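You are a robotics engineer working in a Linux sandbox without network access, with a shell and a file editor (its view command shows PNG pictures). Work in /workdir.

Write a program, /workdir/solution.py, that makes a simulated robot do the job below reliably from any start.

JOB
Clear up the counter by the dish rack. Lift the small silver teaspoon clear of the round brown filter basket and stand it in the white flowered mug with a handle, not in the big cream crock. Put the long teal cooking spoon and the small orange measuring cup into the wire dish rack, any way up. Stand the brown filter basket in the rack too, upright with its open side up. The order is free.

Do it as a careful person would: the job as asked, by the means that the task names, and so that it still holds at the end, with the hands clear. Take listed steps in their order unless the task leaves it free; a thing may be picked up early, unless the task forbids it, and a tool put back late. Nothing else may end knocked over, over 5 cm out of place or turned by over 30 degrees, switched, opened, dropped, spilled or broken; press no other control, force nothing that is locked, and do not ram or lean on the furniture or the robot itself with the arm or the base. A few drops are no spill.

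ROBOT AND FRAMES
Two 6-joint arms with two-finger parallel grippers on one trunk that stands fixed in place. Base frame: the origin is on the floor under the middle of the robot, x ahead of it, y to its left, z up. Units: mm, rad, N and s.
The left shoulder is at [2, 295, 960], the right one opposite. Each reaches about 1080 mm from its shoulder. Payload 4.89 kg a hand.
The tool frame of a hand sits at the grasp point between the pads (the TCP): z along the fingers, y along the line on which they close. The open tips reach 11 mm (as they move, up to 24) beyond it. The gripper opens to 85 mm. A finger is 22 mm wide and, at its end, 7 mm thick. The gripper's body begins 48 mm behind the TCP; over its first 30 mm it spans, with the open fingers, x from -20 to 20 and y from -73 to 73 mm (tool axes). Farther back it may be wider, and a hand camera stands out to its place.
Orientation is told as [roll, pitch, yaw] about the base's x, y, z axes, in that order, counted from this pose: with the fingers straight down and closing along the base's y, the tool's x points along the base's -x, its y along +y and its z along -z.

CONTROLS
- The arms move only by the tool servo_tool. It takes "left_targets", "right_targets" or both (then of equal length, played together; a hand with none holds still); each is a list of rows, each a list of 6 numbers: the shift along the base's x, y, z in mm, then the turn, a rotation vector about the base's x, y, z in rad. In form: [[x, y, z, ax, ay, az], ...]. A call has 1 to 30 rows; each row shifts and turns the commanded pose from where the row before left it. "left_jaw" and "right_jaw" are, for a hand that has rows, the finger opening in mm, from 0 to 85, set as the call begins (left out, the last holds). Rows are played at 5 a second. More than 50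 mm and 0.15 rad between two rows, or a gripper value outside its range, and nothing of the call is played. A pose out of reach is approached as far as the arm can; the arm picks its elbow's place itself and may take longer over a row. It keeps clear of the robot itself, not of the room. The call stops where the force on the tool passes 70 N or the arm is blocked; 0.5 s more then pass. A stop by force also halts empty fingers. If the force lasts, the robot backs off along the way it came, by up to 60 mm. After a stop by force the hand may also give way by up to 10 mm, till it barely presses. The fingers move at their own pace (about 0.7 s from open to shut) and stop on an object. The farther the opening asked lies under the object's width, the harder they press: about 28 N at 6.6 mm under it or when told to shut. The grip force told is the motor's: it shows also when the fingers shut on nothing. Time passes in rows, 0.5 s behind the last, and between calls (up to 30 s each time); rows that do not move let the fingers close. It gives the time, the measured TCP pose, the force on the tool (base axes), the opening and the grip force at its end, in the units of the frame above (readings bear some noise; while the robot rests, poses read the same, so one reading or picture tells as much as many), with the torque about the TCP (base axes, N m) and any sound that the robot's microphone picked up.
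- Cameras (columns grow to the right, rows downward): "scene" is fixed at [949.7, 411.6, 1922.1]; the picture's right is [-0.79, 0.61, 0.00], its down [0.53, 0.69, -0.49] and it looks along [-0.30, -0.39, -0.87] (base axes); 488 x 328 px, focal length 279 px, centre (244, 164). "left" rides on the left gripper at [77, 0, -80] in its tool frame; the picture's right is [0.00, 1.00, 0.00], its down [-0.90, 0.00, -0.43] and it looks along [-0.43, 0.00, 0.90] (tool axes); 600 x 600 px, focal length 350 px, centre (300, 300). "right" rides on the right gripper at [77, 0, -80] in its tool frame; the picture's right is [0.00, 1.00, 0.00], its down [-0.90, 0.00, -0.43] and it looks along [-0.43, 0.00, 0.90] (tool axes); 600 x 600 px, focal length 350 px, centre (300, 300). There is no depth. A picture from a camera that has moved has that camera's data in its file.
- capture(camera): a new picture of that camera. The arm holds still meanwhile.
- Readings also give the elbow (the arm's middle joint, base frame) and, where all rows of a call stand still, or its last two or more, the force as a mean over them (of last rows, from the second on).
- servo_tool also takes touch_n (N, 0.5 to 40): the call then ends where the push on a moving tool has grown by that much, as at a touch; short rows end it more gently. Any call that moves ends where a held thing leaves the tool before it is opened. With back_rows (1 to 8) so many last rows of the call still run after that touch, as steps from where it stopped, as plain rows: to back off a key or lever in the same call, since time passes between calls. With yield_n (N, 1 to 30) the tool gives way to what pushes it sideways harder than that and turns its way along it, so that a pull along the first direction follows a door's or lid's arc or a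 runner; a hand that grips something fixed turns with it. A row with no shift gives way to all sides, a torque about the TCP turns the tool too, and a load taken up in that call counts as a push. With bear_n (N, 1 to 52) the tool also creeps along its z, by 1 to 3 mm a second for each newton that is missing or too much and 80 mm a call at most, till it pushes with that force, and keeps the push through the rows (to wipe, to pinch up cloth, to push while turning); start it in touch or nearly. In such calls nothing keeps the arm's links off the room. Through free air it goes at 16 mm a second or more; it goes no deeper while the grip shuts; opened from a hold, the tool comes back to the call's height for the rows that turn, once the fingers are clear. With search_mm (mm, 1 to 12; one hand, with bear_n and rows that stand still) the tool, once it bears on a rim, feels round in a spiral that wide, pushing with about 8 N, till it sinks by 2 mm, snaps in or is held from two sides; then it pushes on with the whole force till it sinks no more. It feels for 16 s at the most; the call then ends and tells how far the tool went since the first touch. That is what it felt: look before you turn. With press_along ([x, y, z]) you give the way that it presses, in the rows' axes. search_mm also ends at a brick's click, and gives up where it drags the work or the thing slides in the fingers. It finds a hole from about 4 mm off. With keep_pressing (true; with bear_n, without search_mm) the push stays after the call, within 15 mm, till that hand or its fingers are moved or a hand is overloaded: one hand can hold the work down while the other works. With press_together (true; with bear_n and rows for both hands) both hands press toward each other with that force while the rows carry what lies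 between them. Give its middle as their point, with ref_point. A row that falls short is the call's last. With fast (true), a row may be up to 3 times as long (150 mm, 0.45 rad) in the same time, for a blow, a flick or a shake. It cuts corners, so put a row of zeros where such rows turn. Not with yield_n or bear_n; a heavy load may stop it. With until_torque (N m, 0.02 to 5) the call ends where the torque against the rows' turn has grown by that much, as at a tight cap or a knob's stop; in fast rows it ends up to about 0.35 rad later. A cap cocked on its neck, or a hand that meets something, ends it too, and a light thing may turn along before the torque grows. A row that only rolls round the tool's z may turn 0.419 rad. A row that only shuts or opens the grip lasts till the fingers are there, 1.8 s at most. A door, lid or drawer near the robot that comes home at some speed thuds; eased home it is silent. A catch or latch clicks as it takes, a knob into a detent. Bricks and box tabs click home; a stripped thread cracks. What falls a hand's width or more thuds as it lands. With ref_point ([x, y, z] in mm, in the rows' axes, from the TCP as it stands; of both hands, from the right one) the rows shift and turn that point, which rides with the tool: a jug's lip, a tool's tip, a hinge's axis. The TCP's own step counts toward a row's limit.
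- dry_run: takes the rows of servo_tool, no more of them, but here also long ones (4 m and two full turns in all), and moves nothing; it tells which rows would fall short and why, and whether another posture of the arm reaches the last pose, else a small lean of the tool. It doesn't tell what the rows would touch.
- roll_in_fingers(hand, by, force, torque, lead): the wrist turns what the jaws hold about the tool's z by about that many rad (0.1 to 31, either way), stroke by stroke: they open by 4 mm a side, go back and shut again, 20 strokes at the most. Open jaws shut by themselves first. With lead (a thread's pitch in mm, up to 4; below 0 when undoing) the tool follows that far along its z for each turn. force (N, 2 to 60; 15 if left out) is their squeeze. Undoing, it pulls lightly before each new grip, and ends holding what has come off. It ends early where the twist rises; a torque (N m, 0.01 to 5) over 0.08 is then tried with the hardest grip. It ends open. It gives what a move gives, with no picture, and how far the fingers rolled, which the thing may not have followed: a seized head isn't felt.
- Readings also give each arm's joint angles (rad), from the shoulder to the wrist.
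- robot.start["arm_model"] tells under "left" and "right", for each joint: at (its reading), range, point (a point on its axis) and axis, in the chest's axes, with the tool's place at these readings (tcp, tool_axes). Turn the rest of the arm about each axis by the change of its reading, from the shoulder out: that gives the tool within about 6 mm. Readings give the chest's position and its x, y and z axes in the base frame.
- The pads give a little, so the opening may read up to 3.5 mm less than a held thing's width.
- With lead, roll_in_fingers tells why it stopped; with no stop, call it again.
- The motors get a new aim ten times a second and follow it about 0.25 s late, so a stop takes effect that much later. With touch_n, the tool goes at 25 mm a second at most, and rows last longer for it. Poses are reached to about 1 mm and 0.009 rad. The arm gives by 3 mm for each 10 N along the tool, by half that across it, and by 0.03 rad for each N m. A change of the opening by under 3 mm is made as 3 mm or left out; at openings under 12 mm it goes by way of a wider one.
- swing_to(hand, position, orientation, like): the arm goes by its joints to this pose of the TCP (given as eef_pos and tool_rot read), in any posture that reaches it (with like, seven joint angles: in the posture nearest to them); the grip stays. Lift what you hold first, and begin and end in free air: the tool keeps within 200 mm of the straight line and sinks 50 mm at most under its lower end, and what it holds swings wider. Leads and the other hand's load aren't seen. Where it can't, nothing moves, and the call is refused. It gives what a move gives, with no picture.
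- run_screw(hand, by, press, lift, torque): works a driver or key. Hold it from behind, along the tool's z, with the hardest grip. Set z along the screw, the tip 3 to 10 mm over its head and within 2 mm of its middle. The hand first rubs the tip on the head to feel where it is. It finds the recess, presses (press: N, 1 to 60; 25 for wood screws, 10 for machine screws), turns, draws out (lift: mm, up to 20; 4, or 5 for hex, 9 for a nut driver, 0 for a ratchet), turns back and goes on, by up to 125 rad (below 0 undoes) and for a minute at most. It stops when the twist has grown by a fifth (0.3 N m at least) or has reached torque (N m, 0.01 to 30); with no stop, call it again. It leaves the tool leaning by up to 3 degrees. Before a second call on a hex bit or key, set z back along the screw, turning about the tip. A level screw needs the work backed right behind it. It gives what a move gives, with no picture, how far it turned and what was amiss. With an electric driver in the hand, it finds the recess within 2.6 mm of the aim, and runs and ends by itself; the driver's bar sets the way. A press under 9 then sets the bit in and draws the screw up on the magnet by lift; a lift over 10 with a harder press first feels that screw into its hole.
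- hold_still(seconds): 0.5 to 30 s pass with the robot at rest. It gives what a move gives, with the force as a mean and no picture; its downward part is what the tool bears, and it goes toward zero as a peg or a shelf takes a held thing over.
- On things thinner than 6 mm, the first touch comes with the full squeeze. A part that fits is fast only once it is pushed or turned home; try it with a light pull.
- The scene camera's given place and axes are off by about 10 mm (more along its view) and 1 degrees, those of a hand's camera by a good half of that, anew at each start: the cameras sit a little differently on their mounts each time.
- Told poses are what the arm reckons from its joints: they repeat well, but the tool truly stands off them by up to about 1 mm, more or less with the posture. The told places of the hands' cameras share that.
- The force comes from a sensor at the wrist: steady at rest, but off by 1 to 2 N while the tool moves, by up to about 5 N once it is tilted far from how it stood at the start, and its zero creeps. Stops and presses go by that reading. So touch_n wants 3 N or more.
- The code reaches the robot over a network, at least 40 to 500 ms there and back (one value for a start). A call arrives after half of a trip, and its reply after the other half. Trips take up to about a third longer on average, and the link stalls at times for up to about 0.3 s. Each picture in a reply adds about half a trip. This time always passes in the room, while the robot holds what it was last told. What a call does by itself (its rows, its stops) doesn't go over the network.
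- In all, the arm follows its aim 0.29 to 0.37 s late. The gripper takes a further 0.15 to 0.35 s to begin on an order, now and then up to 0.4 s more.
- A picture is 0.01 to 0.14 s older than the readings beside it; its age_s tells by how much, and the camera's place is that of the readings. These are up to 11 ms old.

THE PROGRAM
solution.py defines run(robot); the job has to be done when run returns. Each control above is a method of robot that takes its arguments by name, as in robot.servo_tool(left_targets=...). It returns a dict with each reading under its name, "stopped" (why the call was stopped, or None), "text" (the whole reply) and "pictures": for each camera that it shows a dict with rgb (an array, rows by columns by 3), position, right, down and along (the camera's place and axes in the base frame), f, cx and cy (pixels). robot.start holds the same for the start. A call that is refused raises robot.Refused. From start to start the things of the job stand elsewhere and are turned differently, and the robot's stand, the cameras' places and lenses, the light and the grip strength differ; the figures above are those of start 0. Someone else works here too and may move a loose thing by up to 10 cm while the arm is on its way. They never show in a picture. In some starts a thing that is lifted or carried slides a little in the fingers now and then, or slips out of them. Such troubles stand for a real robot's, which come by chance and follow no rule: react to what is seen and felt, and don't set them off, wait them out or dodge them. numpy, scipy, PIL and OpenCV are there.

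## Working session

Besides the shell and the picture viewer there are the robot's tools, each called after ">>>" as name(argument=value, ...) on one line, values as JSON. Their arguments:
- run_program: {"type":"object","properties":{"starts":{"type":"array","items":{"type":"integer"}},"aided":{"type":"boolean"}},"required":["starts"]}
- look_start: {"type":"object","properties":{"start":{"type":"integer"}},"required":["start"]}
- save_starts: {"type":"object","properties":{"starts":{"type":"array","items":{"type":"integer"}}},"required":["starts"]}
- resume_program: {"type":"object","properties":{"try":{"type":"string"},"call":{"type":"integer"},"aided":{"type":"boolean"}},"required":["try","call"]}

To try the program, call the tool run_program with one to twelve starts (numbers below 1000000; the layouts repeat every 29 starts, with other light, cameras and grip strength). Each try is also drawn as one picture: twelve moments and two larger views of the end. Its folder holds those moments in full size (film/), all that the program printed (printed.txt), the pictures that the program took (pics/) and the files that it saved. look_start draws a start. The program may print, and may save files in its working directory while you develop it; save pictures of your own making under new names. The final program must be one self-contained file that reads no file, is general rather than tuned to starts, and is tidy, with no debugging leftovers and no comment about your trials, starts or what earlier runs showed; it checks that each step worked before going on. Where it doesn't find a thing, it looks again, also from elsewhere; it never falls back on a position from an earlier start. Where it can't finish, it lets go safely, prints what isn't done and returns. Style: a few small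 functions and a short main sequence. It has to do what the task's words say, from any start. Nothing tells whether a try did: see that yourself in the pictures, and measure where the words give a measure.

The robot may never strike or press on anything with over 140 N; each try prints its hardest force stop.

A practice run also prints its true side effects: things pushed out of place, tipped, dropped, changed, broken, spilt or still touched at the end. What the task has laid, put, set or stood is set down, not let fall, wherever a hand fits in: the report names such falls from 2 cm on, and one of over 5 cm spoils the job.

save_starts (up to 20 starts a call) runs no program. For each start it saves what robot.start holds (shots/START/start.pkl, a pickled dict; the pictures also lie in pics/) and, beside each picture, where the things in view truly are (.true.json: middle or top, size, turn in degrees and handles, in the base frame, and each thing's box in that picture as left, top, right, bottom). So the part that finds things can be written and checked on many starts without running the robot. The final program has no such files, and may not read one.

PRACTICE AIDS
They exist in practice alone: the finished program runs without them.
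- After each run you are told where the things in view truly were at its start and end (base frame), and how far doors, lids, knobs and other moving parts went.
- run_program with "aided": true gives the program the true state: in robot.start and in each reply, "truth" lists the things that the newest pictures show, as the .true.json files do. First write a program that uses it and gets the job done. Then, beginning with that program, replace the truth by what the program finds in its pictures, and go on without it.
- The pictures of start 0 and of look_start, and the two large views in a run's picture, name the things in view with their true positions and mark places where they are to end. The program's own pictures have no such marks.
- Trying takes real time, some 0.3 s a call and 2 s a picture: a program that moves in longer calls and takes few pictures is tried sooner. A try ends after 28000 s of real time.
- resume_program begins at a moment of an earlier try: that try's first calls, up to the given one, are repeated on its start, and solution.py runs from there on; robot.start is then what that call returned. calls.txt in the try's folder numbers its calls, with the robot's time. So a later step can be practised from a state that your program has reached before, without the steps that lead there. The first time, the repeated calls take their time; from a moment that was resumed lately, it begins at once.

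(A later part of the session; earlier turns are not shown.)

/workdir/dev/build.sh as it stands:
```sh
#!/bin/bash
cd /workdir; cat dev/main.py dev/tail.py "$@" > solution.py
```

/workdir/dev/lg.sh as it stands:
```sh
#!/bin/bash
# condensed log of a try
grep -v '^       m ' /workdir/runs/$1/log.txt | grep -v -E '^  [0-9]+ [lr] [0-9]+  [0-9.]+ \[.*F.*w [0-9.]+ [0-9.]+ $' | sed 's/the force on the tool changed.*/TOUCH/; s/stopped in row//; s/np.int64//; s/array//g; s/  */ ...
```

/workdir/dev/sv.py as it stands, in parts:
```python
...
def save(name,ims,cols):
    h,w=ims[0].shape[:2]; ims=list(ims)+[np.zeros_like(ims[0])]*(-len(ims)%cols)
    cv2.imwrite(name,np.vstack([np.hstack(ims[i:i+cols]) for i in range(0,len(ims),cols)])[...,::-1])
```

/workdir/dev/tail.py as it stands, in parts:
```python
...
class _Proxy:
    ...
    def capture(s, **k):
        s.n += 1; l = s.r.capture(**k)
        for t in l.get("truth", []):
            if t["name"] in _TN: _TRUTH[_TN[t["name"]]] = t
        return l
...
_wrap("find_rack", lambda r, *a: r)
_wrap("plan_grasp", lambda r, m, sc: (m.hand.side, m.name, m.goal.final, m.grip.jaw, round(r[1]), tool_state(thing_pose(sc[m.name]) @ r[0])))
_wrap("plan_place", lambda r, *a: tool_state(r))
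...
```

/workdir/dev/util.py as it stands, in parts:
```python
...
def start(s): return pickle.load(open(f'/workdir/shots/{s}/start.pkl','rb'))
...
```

```bash
cd /workdir; sed -n 430,900p dev/main.py
```

```text
    def distance(self, points):
        flat = points.reshape(-1, 3)
        x, y, z = np.float32(carry(self.to_rack, flat).T)
        least = self.things.query(flat, distance_upper_bound=65)[0] ** 2
        for low, high in np.float32(BOXES):
            least = np.minimum(least, sum((c - np.clip(c, a, b)) ** 2 for c, a, b in zip((x, y, z), low, high)))
        return np.sqrt(least).reshape(points.shape[:-1])

    def strain(self, hand, poses, jaw, load=None):
        """0 where all is clear, in easy reach and the load (points in the tool frame) is well over the counter."""
        balls, (arm, spare) = hand_balls(jaw), arm_posture(hand, poses)
        centres = carry(poses, balls[:, :3])
        above = centres[..., 2] - COUNTER + 18 * (balls[:, 3] < 5)  # the pads may go down till they touch
        gaps = [((np.minimum(self.distance(centres), above) - balls[:, 3]) * balls[:, 4]).min(axis=-1),
                self.distance(arm).min(axis=-1) - 45, arm[..., 2].min(axis=-1) - COUNTER - 75, spare]
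        if load is not None:  # it may start or end in touch with something, so it never rules a pose out
            inward = carry(self.to_rack @ poses, load)[..., 0].mean(axis=-1) - COUNTER_EDGE
            gaps += [0.8 * self.distance(carry(poses, load)).min(axis=-1) + 0.1, np.maximum(0.2 * inward, 0.1)]
        return IMPOSSIBLE * (np.clip(1 - np.array(gaps) / 16, 0, None) ** 2).max(axis=0)


def load_of(name, grasps):
    """Points of a held thing in the tool frame; a grasp is the tool's pose in the thing's frame."""
    return carry(np.linalg.inv(grasps), some(MODELS[name].skin, 70))


def grasps_of(grip, choices):
    """Grasps from their spin about the thing's axis, pitch about the closing line and the camera's side."""
    spin, pitch, side = choices.T
    return (turn(UP, spin) @ shift(grip.place) @ turn(X, float(grip.twist)) @ turn(Y, 180 + pitch)
            @ turn(UP, 180.0 * (side > 0)) @ shift(-grip.depth * UP))


def goals(name, scene):
    """Where the thing may go next, the best first."""
    pose, rack = thing_pose(scene[name]), scene[RACK][:2]
    tilt = min(MODELS[name].rests, key=lambda rest: abs(np.cos(np.radians(rest)) - pose[2, 2]))
    spin, (x, y) = 180 * (pose[2, 0] > 0), pose[:2, 3] - rack
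    if name == TEASPOON:
        yield Goal([*scene[MUG][:2], MUG_FLOOR, 0, 14, 0], [15, 15, 0, 180, 12, 180], None, FREE_HEIGHT, True)
        return
    if name == SPOON and x < -205 and abs(y) < 170:
        # The rack's wall allows only a shallow grip here: first draw the handle out over the tray's rim.
        heading = 90 * np.sign(pose[1, 2])
        yield Goal([*rack + [-245, -220], COUNTER + 36, heading, tilt, spin], [3, 3, 0, 3, 0, 0], None, COUNTER, False)
    yield Goal([*rack + [-45, 0], RACK_FLOOR, 0, 0 if name == BASKET else tilt, spin], [125, 100, 0, 180, 0, 0],
               rack + SPOTS[name], FREE_HEIGHT, True)
    if name == BASKET and tilt:
        aside = rack + [-200, -330]
        yield Goal([*aside, COUNTER, 0, 0, 0], [50, 80, 0, 180, 0, 0], None, FREE_HEIGHT, False)
        yield Goal([*aside, COUNTER, 180, tilt, 0], [50, 80, 0, 95, 0, 180], None, FREE_HEIGHT, False)


def goal_range(goal):
    return np.subtract(goal.middle, goal.leeway), np.add(goal.middle, goal.leeway)


def goal_poses(name, states):
    return shift(lowest(name, states)[:, None] * UP) @ thing_pose(states)


def stance_cost(hand, room, poses, jaw, load=None):
    """Strain of standing at the poses and of rising from them, and a little for leaning and turning."""
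    state = tool_state(poses)
    rising = sum(room.strain(hand, shift(step) @ poses, jaw) for step in ([0, 0, NEAR + 10], [-15, 0, 110]))
    return (room.strain(hand, poses, jaw, load) + 0.3 * rising
            + 0.15 * np.hypot(state[:, 3], state[:, 4]) + 0.4 * np.maximum(state[:, 4], 0) + (state[:, 5] / 60) ** 4)


def hold_cost(name, poses, choices):
    """How unsure the hold is: a lean keeps the pads high on a rod; a flat handle rolls unless met squarely."""
    if name == TEASPOON:
        return 0.15 * (90 - np.abs(choices[:, 0] % 180 - 90)) ** 2
    lean = np.degrees(np.arccos(np.clip(-poses[:, 2, 2], -1, 1)))
    return (lean + 0.7 * np.abs(np.abs(choices[:, 1]) - 90)) * (name == SPOON)


def place_cost(move, room, grasps, states):
    poses, load = goal_poses(move.name, states) @ grasps, load_of(move.name, grasps)
    cost = stance_cost(move.hand, room, poses, move.grip.jaw, load)
    if move.goal.spot is not None:
        cost += np.abs(carry(poses, load)[..., :2] - move.goal.spot).max(axis=1) @ [0.4, 0.6]
    return cost


def cheapest(cost, low, high, seeds=None):
    """The choice between low and high that costs least, and that cost."""
    def score(choices):
        return -cost(np.clip(choices, low, high))
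    seeds = best_few(score, rng.uniform(low, high, (3000, len(low))) if seeds is None else seeds, 40)
    best = np.clip(climb(score, seeds, (high - low) / 100, 30, 0.7, brood=24)[0], low, high)
    return best, cost(best[None])[0]


def plan_grasp(move, scene):
    """The grasp with which the thing can best be both taken and set down, and its cost."""
    def pick_cost(choices):
        poses = thing_pose(scene[name]) @ grasps_of(grip, choices)
        coming = sum(full.strain(hand, poses @ shift(-back * UP), grip.jaw) for back in (0, 25))
        return stance_cost(hand, rest, poses, grip.jaw) + 0.6 * coming + hold_cost(name, poses, choices)

    def cost(choices):
        return pick_cost(choices[:, :3]) + place_cost(move, rest, grasps_of(grip, choices[:, :3]), choices[:, 3:])
    hand, name, grip, goal = move
    full, rest = Room(scene), Room(scene, name, goal.height)
    low, high = (np.r_[360 * side, 150 * side, side, end] for side, end in zip((-1, 1), goal_range(goal)))
    seeds = rng.uniform(low, high, (6000, 9))
    seeds[:, :3] = rng.choice(best_few(lambda choices: -pick_cost(choices), seeds[:, :3], 400), len(seeds))
    if goal.spot is not None:
        seeds[::2, 3:5] = goal.spot + rng.normal(0, 15, (len(seeds) // 2, 2))
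    best, total = cheapest(cost, low, high, seeds)
    grasp = grasps_of(grip, best[None, :3])[0]
    start, end = thing_pose(scene[name]) @ grasp, goal_poses(name, best[None, 3:])[0] @ grasp
    try:
        for room, pose, load in (full, start, None), (rest, start, load_of(name, grasp)), (rest, end, None):
            way_out(hand, room, pose, grip.jaw, load)
    except Trouble:
        total = np.inf
    return grasp, total


def plan_move(hands, name, scene):
    """The first move that is easy, by the nearer hand if it can, or else the least hard one; and its grasp."""
    on_left, hard = scene[name][1] > scene[RACK][1] - (300 if name == SPOON else 170), []
    for goal, grip, hand in itertools.product(goals(name, scene), GRIPS[name], hands if on_left else hands[::-1]):
        move = Move(hand, name, grip, goal)
        grasp, cost = plan_grasp(move, scene)
        if cost < (70 if goal.spot is None else 115):
            return move, grasp
        hard.append((cost, move, grasp))
    cost, move, grasp = min(hard, key=lambda plan: plan[0])
    if cost > 2 * IMPOSSIBLE:
        raise Trouble("no hand can get at it")
    return move, grasp


def plan_place(move, room, grasp):
    """The tool pose at which the held thing rests at its goal."""
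    best, cost = cheapest(lambda states: place_cost(move, room, grasp, states), *goal_range(move.goal))
    if cost > 2 * IMPOSSIBLE:
        raise Trouble("there is no room to set it down")
    return goal_poses(move.name, best[None])[0] @ grasp


def easiest(hand, room, routes, jaw, load, limit=IMPOSSIBLE):
    """The route with the least strain; its first pose, where the hand may be in touch, doesn't count."""
    strains = [room.strain(hand, path(route, 12)[1:], jaw, load) for route in routes]
    best = np.argmin([strain.max() + 0.05 * np.sum(strain + 3) for strain in strains])
    if strains[best].max() > limit:
        raise Trouble("there is no free way")
    return routes[best]


def way_out(hand, room, pose, jaw, load=None, limit=IMPOSSIBLE):
    """Poses from a tight place into free air: straight up (if empty, or back along the tool), then aslant."""
    bottom = carry(pose, hand_balls(jaw)[:, :3] if load is None else load)[:, 2].min()
    rise = max(room.height - bottom, NEAR)
    legs = [min(straight, rise) * UP for straight in (NEAR, 75, 105, 150)] + [-NEAR * pose[:3, 2]] * (load is None)
    routes = [shift([0 * UP, NEAR * unit(leg), leg, rise * UP - back * X]) @ pose
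              for leg in legs for back in (0, 20, 55, 110)]
    return easiest(hand, room, routes, jaw, load, limit)


# ---------------------------------------------------------------- acting

class Hand:
    def __init__(self, robot, side):
        self.robot, self.side, self.sign = robot, side, 1 if side == "left" else -1
        self.reading = robot.start
        self.base = np.add(robot.start["chest position"], [60, 420 * self.sign, 0])
        self.park = tool_pose(np.array([480, 310 * self.sign, 1230, 0, -10, 0.0]))
        self.mount = np.zeros(6)
        self.load = None  # points of the held thing in the tool frame
        self.trail = []   # poses passed since it was taken

    @property
    def pose(self):
        pose = shift(self.reading[f"{self.side}_eef_pos"])
        pose[:3, :3] = Rotation.from_euler("xyz", self.reading[f"{self.side}_tool_rot"]).as_matrix()
        return pose @ turn(Y, 180.0)

    @property
    def width(self):
        return self.reading[f"{self.side}_width"]

    def look(self):
        return self.robot.capture(camera=self.side)["pictures"][self.side]

    def grip(self, jaw):
        self.reading = self.robot.servo_tool(**{f"{self.side}_targets": [[0] * 6], f"{self.side}_jaw": jaw})

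    def move(self, *goals, step=35, **options):
        """Go through the poses, or as far as a touch if touch_n is given; gives the mm left to the last."""
        poses = path([self.pose, *goals], step)
        turns = Rotation.from_matrix(poses[:, :3, :3])
        rows = np.c_[np.diff(poses[:, :3, 3], axis=0), (turns[1:] * turns[:-1].inv()).as_rotvec()]
        for first in range(0, len(rows), 30):
            self.reading = self.robot.servo_tool(**{f"{self.side}_targets": rows[first:first + 30].tolist()}, **options)
            stop = self.reading["stopped"]
            if self.load is not None and ("left the tool" in (stop or "") or self.width < 0.5):
                self.load = None
                raise Trouble("it slipped out of the fingers")
            if stop:
                break
        self.trail += list(poses[:np.linalg.norm(poses - self.pose, axis=(1, 2)).argmin()])
        if stop and "touch_n" not in options:
            raise Trouble(stop)
        return np.linalg.norm((self.pose - goals[-1])[:3, 3])

    def travel(self, room, goal):
        """Go to a pose in free air, by a detour if need be."""
        detours = [shift([-back, 0, up]) for back in (0, 60, 140) for up in (0, 50)]
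        routes = [[self.pose, detour @ self.pose, detour @ goal, goal] for detour in detours]
        if self.move(*easiest(self, room, routes, self.width, self.load)[1:]) > 10:
            raise Trouble("the arm fell short")

    def enter(self, room, route):
        """Go in by a way out, up to its last stretch."""
        self.travel(room, route[-1])
        if self.move(route[2], route[1], step=8, touch_n=7) > 6:
            raise Trouble("something is in the way")

    def feel(self, goal, beyond=0):
        """Go straight to a pose or so far beyond it, but stop at a touch; gives the mm left to the pose."""
        way = unit((goal - self.pose)[:3, 3])
        return self.move(shift(beyond * way) @ goal, step=2, touch_n=4) - beyond

    def let_go(self, jaw):
        self.load = None
        self.grip(jaw)

    def withdraw(self, room):
        """Leave whatever is near and go back in front of the robot."""
        if carry(self.pose, hand_balls(self.width)[:, :3])[:, 2].min() < FREE_HEIGHT - 10:
            self.move(*way_out(self, room, self.pose, self.width, limit=np.inf)[1:], step=20)
        if np.linalg.norm(self.pose - self.park) > 10:
            self.travel(room, self.park)

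    def calibrate(self):
        """Find how the camera sits on its mount; gives the views taken for that."""
        pictures = [self.robot.start["pictures"][self.side]]
        stands = np.array([[540, 0, 1250, 0, 18, 0], [540, -70, 1210, 22, -4, 60], [540, 70, 1210, -22, -4, -60],
                           [500, 60, 1290, -6, -17, 0], [590, -60, 1220, 5, -22, 0], [620, 0, 1180, 0, -8, 0]], float)
        for extra in range(3):
            for stand in stands + rng.uniform(-10, 10, stands.shape) * extra:
                self.move(tool_pose(stand + [0, 250 * self.sign, 0, 0, 0, 0]), step=45)
                pictures.append(self.look())
            self.mount, agreeing = fit_mount(pictures)
            if agreeing > 300:
                self.move(self.park)
                return [View(picture, self.mount) for picture in pictures]
        raise Trouble(f"the {self.side} camera could not be calibrated")

    def watch(self, room, eyes, target):
        """Views of the target from the given places."""
        views = []
        for eye in eyes:
            self.travel(room, aim(eye, target))
            views.append(View(self.look(), self.mount))
        return views


def find_rack(hand):
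    for _ in range(3):
        views = hand.calibrate()
        count = 20000
        states = np.c_[rng.uniform([800, -50], [1100, 320], (count, 2)), np.full(count, COUNTER),
                       rng.normal(0, 4, count), np.zeros((count, 2))]
        state, score = fit(RACK, states, views)
        if score > MODELS[RACK].seen:
            return state
    raise Trouble("the dish rack was not found")


def survey(hands, settled):
    """The states of the things, and the views. A missing thing is sought from elsewhere too, unless it is settled."""
    scene, views = {RACK: settled[RACK]}, []
    for stray in (0, 35):
        for hand in hands:
            eyes, target = (np.add(points, scene[RACK][:3]) for points in SURVEY[hand.side])
            views += hand.watch(Room(scene), eyes + stray * rng.uniform([-2, -1, -1], [0, 1, 0], eyes.shape), target)
            hand.withdraw(Room(scene))
        scene[RACK], _ = fit(RACK, scene[RACK][None], views)
        for name in (MUG, BASKET, CUP, SPOON, TEASPOON):
            if name not in scene and (state := find(name, scene, views)) is not None:
                scene[name] = state
        if len({**settled, **scene}) == len(MODELS):
            break
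    return {**settled, **scene}, views


def look_closely(hand, name, state, views):
    """Check that the thing is still there, if the camera sees its place; gives how far off it was reckoned."""
    close = View(hand.look(), hand.mount)
    in_sight = close.sample(None, 1.0, close.pixels(carry(thing_pose(state[None]), MODELS[name].skin)))[..., -1].mean()
    if in_sight > 0.4 and fit(name, state[None], [close])[1] < 0.6 * MODELS[name].seen:
        raise Trouble("it is no longer where it was")
    return (fit(name, state[None], views + 2 * [close])[0] - state)[:3]


def pick_up(move, scene, views, grasp):
    """Take the thing and lift it into free air; gives the grasp that the hand really has."""
    hand, name, grip, goal = move
    route = way_out(hand, Room(scene), thing_pose(scene[name]) @ grasp, grip.jaw)
    lift = way_out(hand, Room(scene, name, goal.height), route[0], grip.widths[1], load_of(name, grasp))
    hand.grip(grip.jaw)
    hand.enter(Room(scene), route)
    nudge = shift(look_closely(hand, name, scene[name], views) + UP)
    short = hand.feel(nudge @ route[0])
    if short < 16:
        hand.move(shift(-min(short, 2) * UP) @ hand.pose)  # bear lightly on what the thing lies on
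        hand.grip(0)
    if not grip.widths[0] < hand.width < grip.widths[1]:
        hand.let_go(grip.jaw)
        hand.move(*route[1:], step=20)
        raise Trouble("the fingers did not get hold of it")
    grasp = np.linalg.inv(nudge @ thing_pose(scene[name])) @ hand.pose
    hand.load, hand.trail = load_of(name, grasp), []
    hand.move(*lift[1:], step=15)
    return grasp


def check_over_mug(move, other, scene, grasp):
    """With the other hand's camera, see where the mug is now and how the teaspoon sits in the fingers."""
    tool, pinch = move.hand.pose, shift(move.grip.depth * UP)
    target = ((tool @ np.linalg.inv(grasp))[:3, 3] + scene[MUG][:3]) / 2 + 20 * UP
    eyes = target + np.array([[-290, 260, 150], [-210, 400, 200]]) * [1, other.sign, 1]
    views = other.watch(Room(scene, without=TEASPOON), eyes, target)
    mug = find(MUG, scene, views)
    if mug is None:
        raise Trouble("the mug is no longer where it was")
    if np.linalg.norm((mug - scene[MUG])[:2]) > 8:
        scene[MUG] = mug
    slides = shift(rng.normal(0, 2.5, (20000, 3))) @ turn(Y, rng.normal(0, 15, 20000))
    grasps = grasp @ pinch @ slides @ np.linalg.inv(pinch)
    scores = match(TEASPOON, tool @ np.linalg.inv(grasps), views)
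    return grasps[scores.argmax()] if scores.max() > 0.7 * MODELS[TEASPOON].seen else grasp


def set_down(move, room, place):
    """Lower the held thing until it rests at about that pose of the tool, and let go."""
    hand, jaw = move.hand, move.grip.jaw
    route = way_out(hand, room, place, jaw, hand.load)
    hand.enter(room, route)
    if hand.feel(place, beyond=40) > 25:
        raise Trouble("something is in the way")
    hand.let_go(jaw)
    hand.move(*route[1:], step=20)


def put_back(hand, jaw):
    """Carry the held thing back the way it came, and let go where it rests."""
    hand.move(*hand.trail[:0:-1], shift(10 * UP) @ hand.trail[0], step=6, touch_n=12)
    hand.feel(shift((COUNTER - hand.pose[2, 3]) * UP) @ hand.pose)
    hand.let_go(jaw)


def put_away(hands, name, scene, views):
    """Move one thing, or put it back if that fails on the way; gives whether it is now at its place."""
    move, grasp = plan_move(hands, name, scene)
    hand, room = move.hand, Room(scene, name, move.goal.height)
    try:
        grasp = pick_up(move, scene, views, grasp)
        if name == TEASPOON:
            hand.travel(room, way_out(hand, room, plan_place(move, room, grasp), move.grip.jaw, hand.load)[-1])
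            grasp = check_over_mug(move, hands[hand is hands[0]], scene, grasp)
            move, room = move._replace(goal=next(goals(name, scene))), Room(scene, name)
            hand.load = load_of(name, grasp)
        set_down(move, room, plan_place(move, room, grasp))
    finally:
        if hand.load is not None:
            put_back(hand, move.grip.jaw)
    return move.goal.final


def hindrance(name, scene):
    """Why the thing can't be put away now, if it can't."""
    missing = [needed for needed in (name, MUG)[:1 + (name == TEASPOON)] if needed not in scene]
    if missing:
        return f"the {missing[0]} was not found"
    if name == BASKET and TEASPOON in scene:
        offset = (scene[TEASPOON] - scene[BASKET])[:3]
        if np.hypot(*offset[:2]) < 50 and offset[2] > -20:
            return "the teaspoon is still on it"
    return None


def in_place(name, scene):
    if name not in scene or (name == TEASPOON and MUG not in scene):
        return False
    pose = thing_pose(scene[name])
    points = carry(pose, MODELS[name].skin)
    if name == TEASPOON:
        tip = points[points[:, 2].argmin()]
        return np.linalg.norm((tip - scene[MUG][:3])[:2]) < 40 and tip[2] < MUG_FLOOR + 25 and abs(pose[2, 2]) > 0.6
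    x, y, z = carry(np.linalg.inv(thing_pose(scene[RACK])), points).T
    inside = np.abs(x).max() < 205 and np.abs(y).max() < 150 and z.min() < 30 and z.mean() < 70
    return inside and (name != BASKET or pose[2, 2] > 0.96)


def run(robot):
    hands = [Hand(robot, "left"), Hand(robot, "right")]
    tries, set_down_well, todo = dict.fromkeys(JOB, 0), set(), list(JOB)
    try:
        scene = {RACK: find_rack(hands[0])}
        hands[1].calibrate()
        while True:
            scene, views = survey(hands, {name: scene[name] for name in scene if name not in (MUG, *todo)})
            todo = [name for name in JOB if name not in set_down_well or not in_place(name, scene)]
            choices = sorted((name for name in todo if tries[name] < TRIES), key=lambda n: bool(hindrance(n, scene)))
            if not choices:
                break
            name = choices[0]
            set_down_well.discard(name)
            tries[name] += 1
            try:
                if hindrance(name, scene):
                    tries[name] += 3
                    raise Trouble(hindrance(name, scene))
                if put_away(hands, name, scene, views):
                    set_down_well.add(name)
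            except Trouble as trouble:
                print(f"{name}: {trouble}")
            for hand in hands:
                hand.withdraw(Room(scene, without=name))
    except (Trouble, robot.Refused) as trouble:
        print(f"stopped: {trouble}")
    print("not done: " + ", ".join(todo) if todo else "done")
```

```bash
cd /workdir; dev/lg.sh 014_start101; ls runs/014_start101 runs/014_start101/film
```

```text
fit_mount (([ 4.9, 1.7, -0. , 0. , 0.1, -0.1]), (2430)) t 5.3
find_rack [945. 185.4 900. -0.2 0. 0. ] t 7.3
fit_mount (([ 2.4, 6.2, -3.4, 0.5, -0.5, -0.3]), (1444)) t 2.2
survey #1 6 views
 dish rack [944.7 183.2 900. -0.2 0. 0. ] 0.54
 mug [ 742.2 -392.5 947.5 7.3 0. 180. ] 0.75 true [725.0, -396.0, 948.0] yaw -172.0 tilt 0
 filter basket [861.8 -89.9 931.8 204.1 2.4 180. ] 0.51 true [860.0, -90.0, 933.0] yaw 180.0 tilt 0
 measuring cup [ 714.3 -153.2 917.2 -125.5 1.4 180. ] 0.73 true [714.0, -154.0, 918.0] yaw 5.0 tilt 0
 cooking spoon [696.4 148.6 909.5 92.9 91.3 183.9] 0.68 true [695.0, 147.0, 911.0] yaw -177.0 tilt 0
 teaspoon [859.1 -91.4 968.1 91.7 88.2 173.2] 0.36 true [860.0, -91.0, 969.0] yaw 180.0 tilt 0 t 22.4
plan_grasp ('right', 'measuring cup', True, 76, 40, ([ 707.9, -148.2, 927.4, -24.2, -30.2, -40.9])) t 9.5
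 41 r 1 {'right_jaw': 76} 98.1 [ 480.1 -310.4 1230.2 -0. -10. -0.2] F [-0.1, 0.5, -0.8] w 76.4 0.0 
 43 r 13 {'touch_n': 7} 106.0 [ 708. -148.2 973.1 -24.1 -30.3 -40.8] F [-0.7, -0.2, -1.0] w 76.4 0.1 
saved close 2
look_closely (([-0.2, -1. , 0.2]), ' true [714.0, -154.0, 918.0] yaw 5.0 tilt 0') t 0.4
 45 r 23 {'touch_n': 4} 111.9 [ 708.3 -148.3 929.3 -24.1 -30.3 -40.8] F [-0.4, -0.3, -0.9] w 76.4 0.0 
 47 r 1 {'right_jaw': 0} 115.0 [ 708.2 -148.3 927.7 -24.1 -30.2 -40.9] F [-0.2, 0.0, -1.0] w 52.9 44.5 
pick_up [ 0.9 0.1 -0.9] t 0.5
plan_place [900.2 169.8 938.7 21. -32.6 32.9] t 2.8
 50 r 1 {'right_jaw': 66.9} 125.2 [ 809.3 88.8 1077. 9.3 -32.3 13.9] F [0.4, 0.7, -1.6] w 67.2 0.0 heard: thud
 51 r 1 {'right_jaw': 0} 127.2 [ 809.3 88.9 1077. 9.3 -32.3 13.9] F [0.3, 0.6, -1.5] w 0.0 33.5 
INJECTED measuring cup 26 36
set_down TROUBLE injected drop
survey #3 6 views
 dish rack [945.2 185. 900. 0.4 0. 0. ] 0.51
 mug [ 741.9 -392.2 947.5 7.7 0. 180. ] 0.75 true [725.0, -396.0, 948.0] yaw -172.0 tilt 0
 filter basket [ 861.8 -89.5 932.1 -157.1 3. 180. ] 0.50 true [860.0, -90.0, 933.0] yaw 180.0 tilt 0
 measuring cup [818.8 90.5 930.7 87.5 0.2 180. ] 0.54 true [818.0, 90.0, 930.0] yaw 66.0 tilt 0
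 cooking spoon [696.6 148.8 909.2 92.8 91.5 182.2] 0.68 true [695.0, 147.0, 911.0] yaw -177.0 tilt 0
 teaspoon [860.1 -90.5 966.6 89.1 91.4 172.8] 0.35 true [860.0, -91.0, 969.0] yaw 180.0 tilt 0 t 116.6
plan_grasp ('left', 'measuring cup', True, 76, 41, ([820.8, 93.4, 943.3, -12.7, 9.1, 54.2])) t 6.8
 67 l 1 {'left_jaw': 76} 153.2 [ 480.5 309.4 1229.9 0.3 -10. -0.1] F [0.7, -0.2, 0.0] w 76.4 0.0 
 69 l 11 {'touch_n': 7} 161.4 [821.9 93.2 988.9 -12.8 8.9 54.2] F [-0.6, 0.1, 0.8] w 76.4 0.0 
saved close 4
look_closely (([ 0.5, 0.8, -0.4]), ' true [818.0, 90.0, 930.0] yaw 66.0 tilt 0') t 0.4
 71 l 23 {'touch_n': 4} 168.3 [821.5 93.2 943. -12.9 8.9 54.2] F [-0.4, 0.2, 0.8] w 76.4 0.0 
 73 l 1 {'left_jaw': 0} 171.9 [821.2 93.3 942.8 -13. 9. 54.2] F [-0.3, 0.4, 2.7] w 53.5 43.4 
pick_up [ 0.9 -0.1 -1.1] t 0.5
plan_place [915.1 177.6 941. -15.5 -2.4 98.1] t 2.5
 76 l 15 {'touch_n': 7} 187.6 [914.9 177.6 984.9 -15.5 -2.3 97.7] F [-0.9, 0.7, -0.3] w 53.5 44.5 
 77 l 30 {'touch_n': 4} 193.3 [915. 177.7 942.9 -15.5 -2.4 98.1] F [-0.8, 0.8, 0.8] w 53.5 44.3 24 (left hand): TOUCH
 78 l 1 {'left_jaw': 76} 195.4 [915. 177.7 942.9 -15.5 -2.4 98.1] F [-0.3, 0.7, -0.1] w 75.9 0.0 
set_down t 0.1
survey #5 6 views
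 dish rack [944.9 184.2 900. 0.1 0. 0. ] 0.53
 mug [ 741.9 -392.1 947.5 7.8 0. 180. ] 0.75 true [725.0, -396.0, 948.0] yaw -172.0 tilt 0
 filter basket [ 861.5 -89.5 932.4 -155.9 2.9 180. ] 0.51 true [860.0, -90.0, 933.0] yaw 180.0 tilt 0
 measuring cup [ 915.4 173.6 931.8 -147.5 -1.3 180. ] 0.59 true [915.0, 173.0, 930.0] yaw 110.0 tilt 0
 cooking spoon [696.3 148.9 910. 92.9 91.1 182.7] 0.68 true [695.0, 147.0, 911.0] yaw -177.0 tilt 0
 teaspoon [860.6 -90.5 966.1 89. 91.4 173. ] 0.35 true [860.0, -91.0, 969.0] yaw 180.0 tilt 0 t 22.0
plan_grasp ('left', 'cooking spoon', False, 21, 34, ([693.3, 139. , 920.6, -0.1, -18.8, -86.9])) t 7.3
 95 l 1 {'left_jaw': 21} 259.4 [ 480.2 309.7 1229.6 0.3 -10. -0.1] F [0.6, 0.0, 0.6] w 21.3 0.0 
 97 l 15 {'touch_n': 7} 269.4 [677.7 139.3 963.4 -0.2 -18.7 -86.7] F [-0.3, -0.3, 0.2] w 21.3 0.0 
saved close 6
look_closely (([-0. , 0.1, -3.2]), ' true [695.0, 147.0, 911.0] yaw -177.0 tilt 0') t 0.3
 99 l 24 {'touch_n': 4} 274.9 [688.1 139.6 931.9 -0.1 -18.9 -87.1] F [-0.1, -0.1, 0.6] w 21.3 0.1 19 (left hand): TOUCH
 101 l 1 {'left_jaw': 0} 277.9 [687.8 139.7 931.3 -0. -19. -87.2] F [-0.5, -0.5, 2.9] w 12.0 45.8 
pick_up [12.6 -6. 0.7] t 0.4
plan_place [691.2 -43. 958.9 1.2 -21.7 -87.3] t 2.5
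 104 l 2 {'touch_n': 7} 286.3 [ 692.3 -42.8 1004.2 1.4 -21.6 -87.5] F [-0.2, -0.2, -1.5] w 12.0 44.9 
 105 l 30 {'touch_n': 4} 293.3 [692.4 -42.9 944.8 1.2 -21.6 -87.5] F [0.0, -0.1, -0.4] w 12.0 44.8 
 106 l 13 {'touch_n': 4} 295.6 [691.9 -43.3 937.6 1.3 -21.6 -87.6] F [-0.2, -0.8, 1.4] w 12.0 45.1 6 (left hand): TOUCH
 107 l 1 {'left_jaw': 21} 296.9 [691.9 -43.2 937.6 1. -21.7 -87.4] F [0.2, -0.4, -0.1] w 20.7 0.0 
set_down t 0.1
survey #7 6 views
 dish rack [944.5 184.3 900. 0.2 0. 0. ] 0.53
 measuring cup [916. 173.8 931. 126.2 -1.3 180. ] 0.59 true [915.0, 173.0, 930.0] yaw 110.0 tilt 0
 mug [ 742.1 -392.4 947.5 7.5 0. 180. ] 0.76 true [725.0, -396.0, 948.0] yaw -172.0 tilt 0
 filter basket [ 861.6 -89.8 932.2 -155. 2.2 180. ] 0.51 true [860.0, -90.0, 933.0] yaw 180.0 tilt 0
 cooking spoon [699.8 -34.2 917.1 95.1 82.2 186.2] 0.72 true [699.0, -36.0, 918.0] yaw -174.0 tilt 8
 teaspoon [860.7 -90.6 966.2 89.2 91.3 173.3] 0.35 true [860.0, -91.0, 969.0] yaw 180.0 tilt 0 t 21.3
plan_grasp ('left', 'cooking spoon', True, 21, 77, ([700.7, -44.2, 926.8, 0.4, -0.3, -85. ])) t 7.0
 125 l 1 {'left_jaw': 21} 360.7 [ 479.6 309.8 1229.3 -0.1 -9.8 0.1] F [0.0, 0.2, 0.0] w 20.7 0.0 
 127 l 13 {'touch_n': 7} 370.1 [701.2 -44.5 971.3 0.1 -0.3 -85.1] F [-0.1, 0.1, 0.2] w 20.7 0.1 
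saved close 8
look_closely (([-0.7, 0.1, 0.8]), ' true [699.0, -36.0, 918.0] yaw -174.0 tilt 8') t 0.3
 129 l 22 {'touch_n': 4} 376.4 [698.7 -44.3 929.6 0.8 -0.4 -84.6] F [0.5, -0.3, 0.8] w 20.7 0.1 
 131 l 1 {'left_jaw': 0} 379.3 [699. -44.2 927.8 0.8 -0.4 -84.6] F [-0.2, 0.0, 1.0] w 11.5 44.7 
pick_up [-0.8 -0.9 -0.2] t 0.5
plan_place [903.5 259.8 922. 6.7 -7. -0. ] t 1.2
 134 l 13 {'touch_n': 7} 393.0 [903.4 259.6 966.8 6.7 -7. -0.1] F [0.4, 0.0, -0.1] w 11.5 44.8 
 135 l 30 {'touch_n': 4} 396.1 [904.1 259.5 952.2 6.7 -7.4 0. ] F [1.2, -0.5, 1.8] w 11.5 45.1 11 (left hand): TOUCH
set_down TROUBLE something is in the way
 136 l 30 {'touch_n': 12} 403.1 [ 902.4 260. 1056.1 6.8 -6.7 -0.1] F [0.6, -0.3, -1.1] w 11.5 44.3 
 137 l 30 {'touch_n': 12} 411.2 [ 812.2 125.3 1065.4 4.7 -3.6 -37.7] F [1.0, 2.7, -0.5] w 11.5 44.7 
 138 l 30 {'touch_n': 12} 418.5 [ 732.6 5. 1072.6 2.7 -1.9 -71. ] F [0.1, -0.5, -0.2] w 11.5 45.0 28 (left hand): TOUCH
 139 l 30 {'touch_n': 4} 420.8 [ 734.1 5.1 1063.7 2.8 -2. -70.8] F [2.3, 0.0, -0.1] w 11.5 45.3 7 (left hand): TOUCH
 140 l 1 {'left_jaw': 21} 422.3 [ 732.9 4.9 1063.8 2.6 -1.8 -71.1] F [0.7, -0.4, 0.2] w 21.3 0.1 
put_back t 0.0
survey #9 6 views
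 dish rack [937.4 182. 900. -0.4 0. 0. ] 0.10
 measuring cup [ 785.8 13.9 930.4 -180.6 0.6 180. ] 0.61 true [785.0, 13.0, 930.0] yaw 117.0 tilt 0
 mug [ 741.9 -392.1 947.5 7.7 0. 180. ] 0.75 true [725.0, -396.0, 948.0] yaw -172.0 tilt 0
 filter basket [ 857.2 -161.1 931. -164.6 -1. 180. ] 0.46 true [857.0, -162.0, 933.0] yaw -154.0 tilt 0
 cooking spoon [718.4 -3.1 994.5 3.8 155.1 179.3] 0.53 true [754.0, 24.0, 919.0] yaw -174.0 tilt 9
 teaspoon [ 858.4 -167.3 967.5 117.2 88.5 173. ] 0.38 true [859.0, -167.0, 969.0] yaw -154.0 tilt 0 t 20.4
runs/014_start101:
calls.txt
close02.pkl
close04.pkl
close06.pkl
close08.pkl
film
film.png
log.txt
pics
printed.txt
solution.py
survey01.pkl
survey03.pkl
survey05.pkl
survey07.pkl
survey09.pkl

runs/014_start101/film:
00_0s.png
01_15s.png
02_46s.png
03_62s.png
04_106s.png
05_125s.png
06_161s.png
07_193s.png
08_259s.png
09_311s.png
10_403s.png
11_450s.png
```

```bash
cd /workdir; sed -n '/^  12[4-9] /,$p' runs/014_start101/log.txt | grep -v '^       m ' | cut -c1-200 | head -50
```

```text
  124 r 9  329.7 [ 479.6 -310.5 1229.2    0.1  -10.1   -0.3] F [0.4, 0.2, -0.8] w 0.0 34.0 
survey #7 6 views
     dish rack [944.5 184.3 900.    0.2   0.    0. ] 0.53
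     measuring cup [916.  173.8 931.  126.2  -1.3 180. ] 0.59 true [915.0, 173.0, 930.0] yaw 110.0 tilt 0
     mug [ 742.1 -392.4  947.5    7.5    0.   180. ] 0.76 true [725.0, -396.0, 948.0] yaw -172.0 tilt 0
     filter basket [ 861.6  -89.8  932.2 -155.     2.2  180. ] 0.51 true [860.0, -90.0, 933.0] yaw 180.0 tilt 0
     cooking spoon [699.8 -34.2 917.1  95.1  82.2 186.2] 0.72 true [699.0, -36.0, 918.0] yaw -174.0 tilt 8
     teaspoon [860.7 -90.6 966.2  89.2  91.3 173.3] 0.35 true [860.0, -91.0, 969.0] yaw 180.0 tilt 0 t 21.3
plan_grasp ('left', 'cooking spoon', True, 21, 77, array([700.7, -44.2, 926.8,   0.4,  -0.3, -85. ])) t 7.0
  125 l 1 {'left_jaw': 21} 360.7 [ 479.6  309.8 1229.3   -0.1   -9.8    0.1] F [0.0, 0.2, 0.0] w 20.7 0.0 
  126 l 15  365.0 [ 700.6  -43.4 1070.7    0.1   -0.3  -85.1] F [0.1, 0.3, 0.2] w 20.7 0.0 
  127 l 13 {'touch_n': 7} 370.1 [701.2 -44.5 971.3   0.1  -0.3 -85.1] F [-0.1, 0.1, 0.2] w 20.7 0.1 
saved close 8
look_closely (array([-0.7,  0.1,  0.8]), ' true [699.0, -36.0, 918.0] yaw -174.0 tilt 8') t 0.3
  129 l 22 {'touch_n': 4} 376.4 [698.7 -44.3 929.6   0.8  -0.4 -84.6] F [0.5, -0.3, 0.8] w 20.7 0.1 
  130 l 1  377.6 [699.  -44.2 927.7   0.8  -0.4 -84.6] F [0.0, 0.0, 0.5] w 20.7 0.0 
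  131 l 1 {'left_jaw': 0} 379.3 [699.  -44.2 927.8   0.8  -0.4 -84.6] F [-0.2, 0.0, 1.0] w 11.5 44.7 
  132 l 11  382.5 [ 700.   -44.4 1072.     0.2   -0.2  -85.1] F [0.3, -0.2, -1.0] w 12.0 45.1 
pick_up [-0.8 -0.9 -0.2] t 0.5
plan_place [903.5 259.8 922.    6.7  -7.   -0. ] t 1.2
  133 l 15  388.1 [ 904.4  259.6 1060.8    6.7   -7.     0. ] F [0.1, -0.6, -0.3] w 11.5 44.4 
  134 l 13 {'touch_n': 7} 393.0 [903.4 259.6 966.8   6.7  -7.   -0.1] F [0.4, 0.0, -0.1] w 11.5 44.8 
  135 l 30 {'touch_n': 4} 396.1 [904.1 259.5 952.2   6.7  -7.4   0. ] F [1.2, -0.5, 1.8] w 11.5 45.1 stopped in row 11 (left hand): the force on the tool changed by as muc
set_down TROUBLE something is in the way
  136 l 30 {'touch_n': 12} 403.1 [ 902.4  260.  1056.1    6.8   -6.7   -0.1] F [0.6, -0.3, -1.1] w 11.5 44.3 
  137 l 30 {'touch_n': 12} 411.2 [ 812.2  125.3 1065.4    4.7   -3.6  -37.7] F [1.0, 2.7, -0.5] w 11.5 44.7 
  138 l 30 {'touch_n': 12} 418.5 [ 732.6    5.  1072.6    2.7   -1.9  -71. ] F [0.1, -0.5, -0.2] w 11.5 45.0 stopped in row 28 (left hand): the force on the tool changed by as muc
  139 l 30 {'touch_n': 4} 420.8 [ 734.1    5.1 1063.7    2.8   -2.   -70.8] F [2.3, 0.0, -0.1] w 11.5 45.3 stopped in row 7 (left hand): the force on the tool changed by as much
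  140 l 1 {'left_jaw': 21} 422.3 [ 732.9    4.9 1063.8    2.6   -1.8  -71.1] F [0.7, -0.4, 0.2] w 21.3 0.1 
put_back  t 0.0
  141 l 15  426.4 [ 479.   310.5 1230.3    0.1  -10.1    0.2] F [0.1, -0.9, 0.0] w 21.3 0.0 
  142 l 10  429.6 [ 739.6  295.7 1200.4  -22.9  -15.6   -1.9] F [-1.5, 0.0, -1.6] w 21.3 0.0 
  144 l 5  432.2 [ 776.4  205.1 1187.8   -6.7  -11.9   -0.3] F [-0.5, 0.3, -0.8] w 21.3 0.0 
  146 l 6  434.9 [ 696.4  100.4 1210.5   13.7  -23.5    1.1] F [0.7, -0.8, 0.0] w 21.3 0.0 
  148 l 11  438.6 [ 480.   310.2 1229.2   -0.2  -10.    -0.2] F [0.3, -0.5, -0.6] w 21.3 0.1 
  149 r 10  441.6 [ 691.5 -132.5 1203.   -21.7  -18.1   -1.7] F [-0.8, -0.4, -1.1] w 0.0 33.4 
  151 r 7  444.4 [ 742.8 -262.1 1223.     2.8   -8.9    0.2] F [0.6, 0.4, -0.5] w 0.0 33.9 
  153 r 6  447.1 [ 708.3 -381.9 1201.4   26.6  -14.7    2.2] F [1.9, 1.1, -0.9] w 0.0 33.9 
  155 r 9  450.4 [ 480.3 -310.3 1229.8   -0.3   -9.9    0.1] F [0.5, -0.1, -0.5] w 0.0 33.2 
survey #9 6 views
     dish rack [937.4 182.  900.   -0.4   0.    0. ] 0.10
     measuring cup [ 785.8   13.9  930.4 -180.6    0.6  180. ] 0.61 true [785.0, 13.0, 930.0] yaw 117.0 tilt 0
     mug [ 741.9 -392.1  947.5    7.7    0.   180. ] 0.75 true [725.0, -396.0, 948.0] yaw -172.0 tilt 0
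     filter basket [ 857.2 -161.1  931.  -164.6   -1.   180. ] 0.46 true [857.0, -162.0, 933.0] yaw -154.0 tilt 0
     cooking spoon [718.4  -3.1 994.5   3.8 155.1 179.3] 0.53 true [754.0, 24.0, 919.0] yaw -174.0 tilt 9
     teaspoon [ 858.4 -167.3  967.5  117.2   88.5  173. ] 0.38 true [859.0, -167.0, 969.0] yaw -154.0 tilt 0 t 20.4
```

View /workdir/runs/014_start101/film.png

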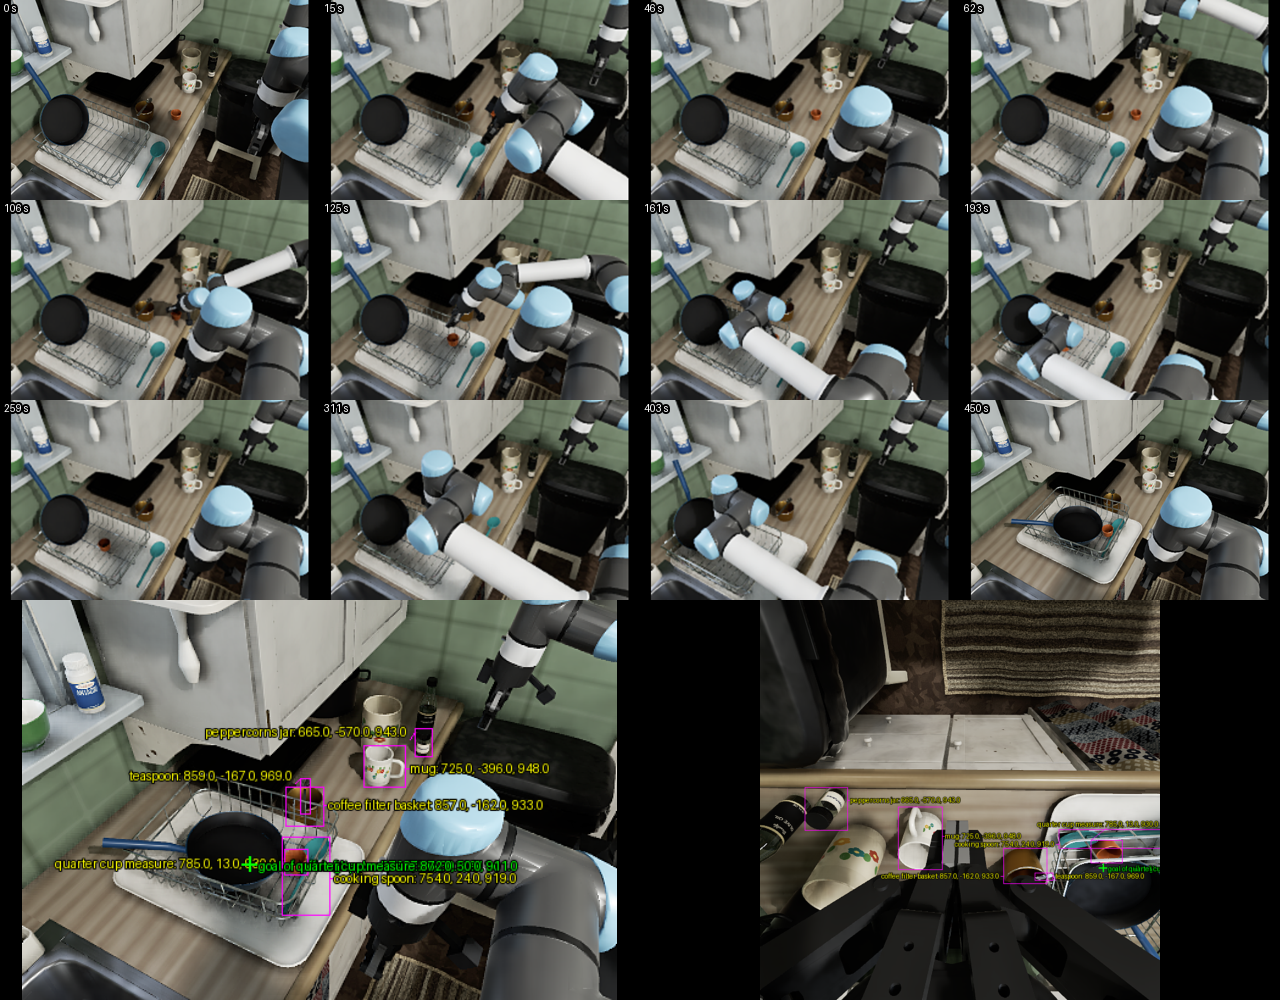

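```bash
cd /workdir; python3 -c "
from PIL import Image
ims=[Image.open('runs/014_start101/film/'+f).convert('RGB') for f in ('09_311s.png','10_403s.png','11_450s.png')]
print(ims[0].size)
w,h=ims[0].size
o=Image.new('RGB',(w*2,h*2))
for i,m in enumerate(ims): o.paste(m,((i%2)*w,(i//2)*h))
o=o.resize((int(o.width*1.4),int(o.height*1.4)),Image.LANCZOS); o.save('/tmp/a.png')
"; cat runs/014_start101/calls.txt | sed -n 128,145p | cut -c1-200
```

```text
(640, 400)
128 370.4 s capture
129 376.4 s servo_tool
130 377.6 s servo_tool
131 379.3 s servo_tool
132 382.5 s servo_tool
133 388.1 s servo_tool
134 393.0 s servo_tool
135 396.1 s servo_tool
136 403.1 s servo_tool
137 411.2 s servo_tool
138 418.5 s servo_tool
139 420.8 s servo_tool
140 422.3 s servo_tool
141 426.4 s servo_tool
142 429.6 s servo_tool
143 430.0 s capture
144 432.2 s servo_tool
145 432.6 s capture
```

View /tmp/a.png

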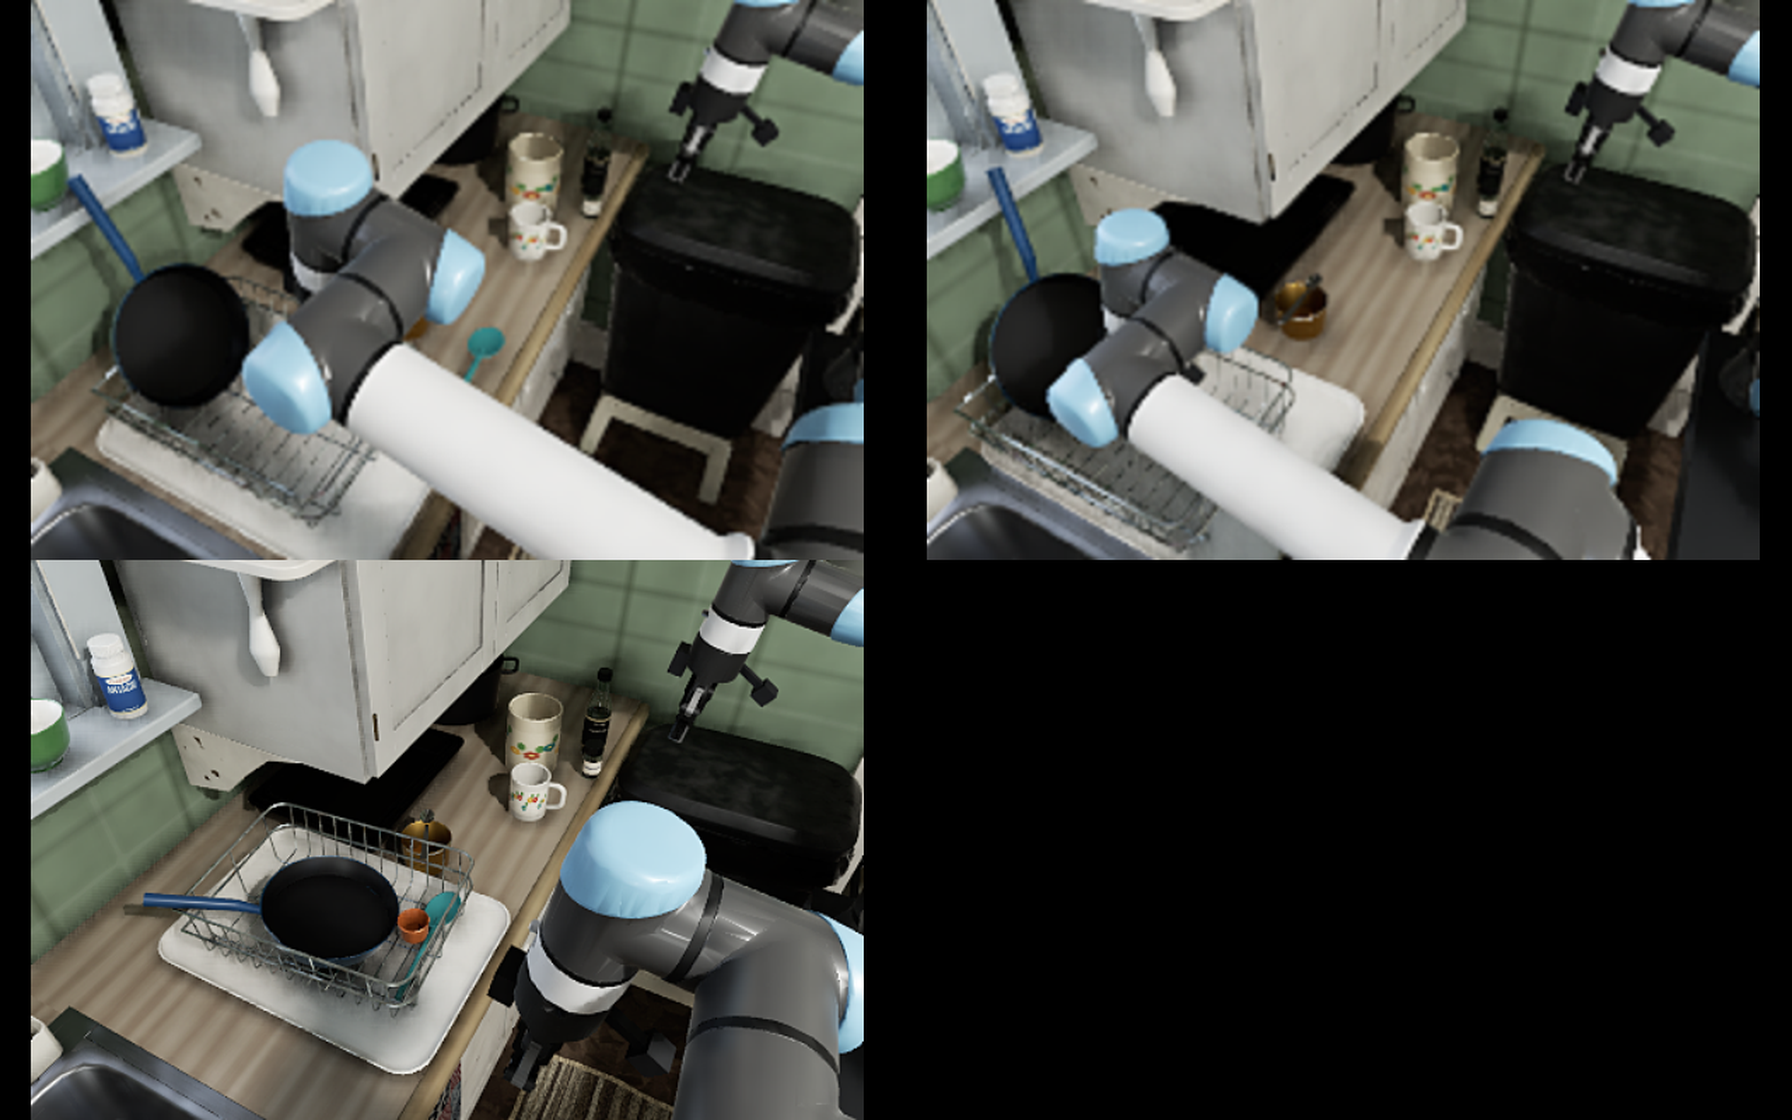

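```bash
cd /workdir; python3 - <<'E'
import re
s=open('dev/tail.py').read()
s=s.replace("round(r[1])","np.round(r[1])")
open('dev/tail.py','w').write(s)
E
cat > solution.py <<'E'
import numpy as np
def run(robot):
    print(robot.start["left_eef_pos"], robot.start["left_contact_force"], robot.start["left_joint angles"])
    r = robot.capture(camera="scene")
    for t in r.get("truth", []): print(t["name"], t.get("centre"), t.get("yaw"), t.get("tilt"))
    r = robot.capture(camera="left")
    for t in r.get("truth", []): print(t["name"], t.get("centre"), t.get("yaw"), t.get("tilt"))
E
```

```text
(no output)
```

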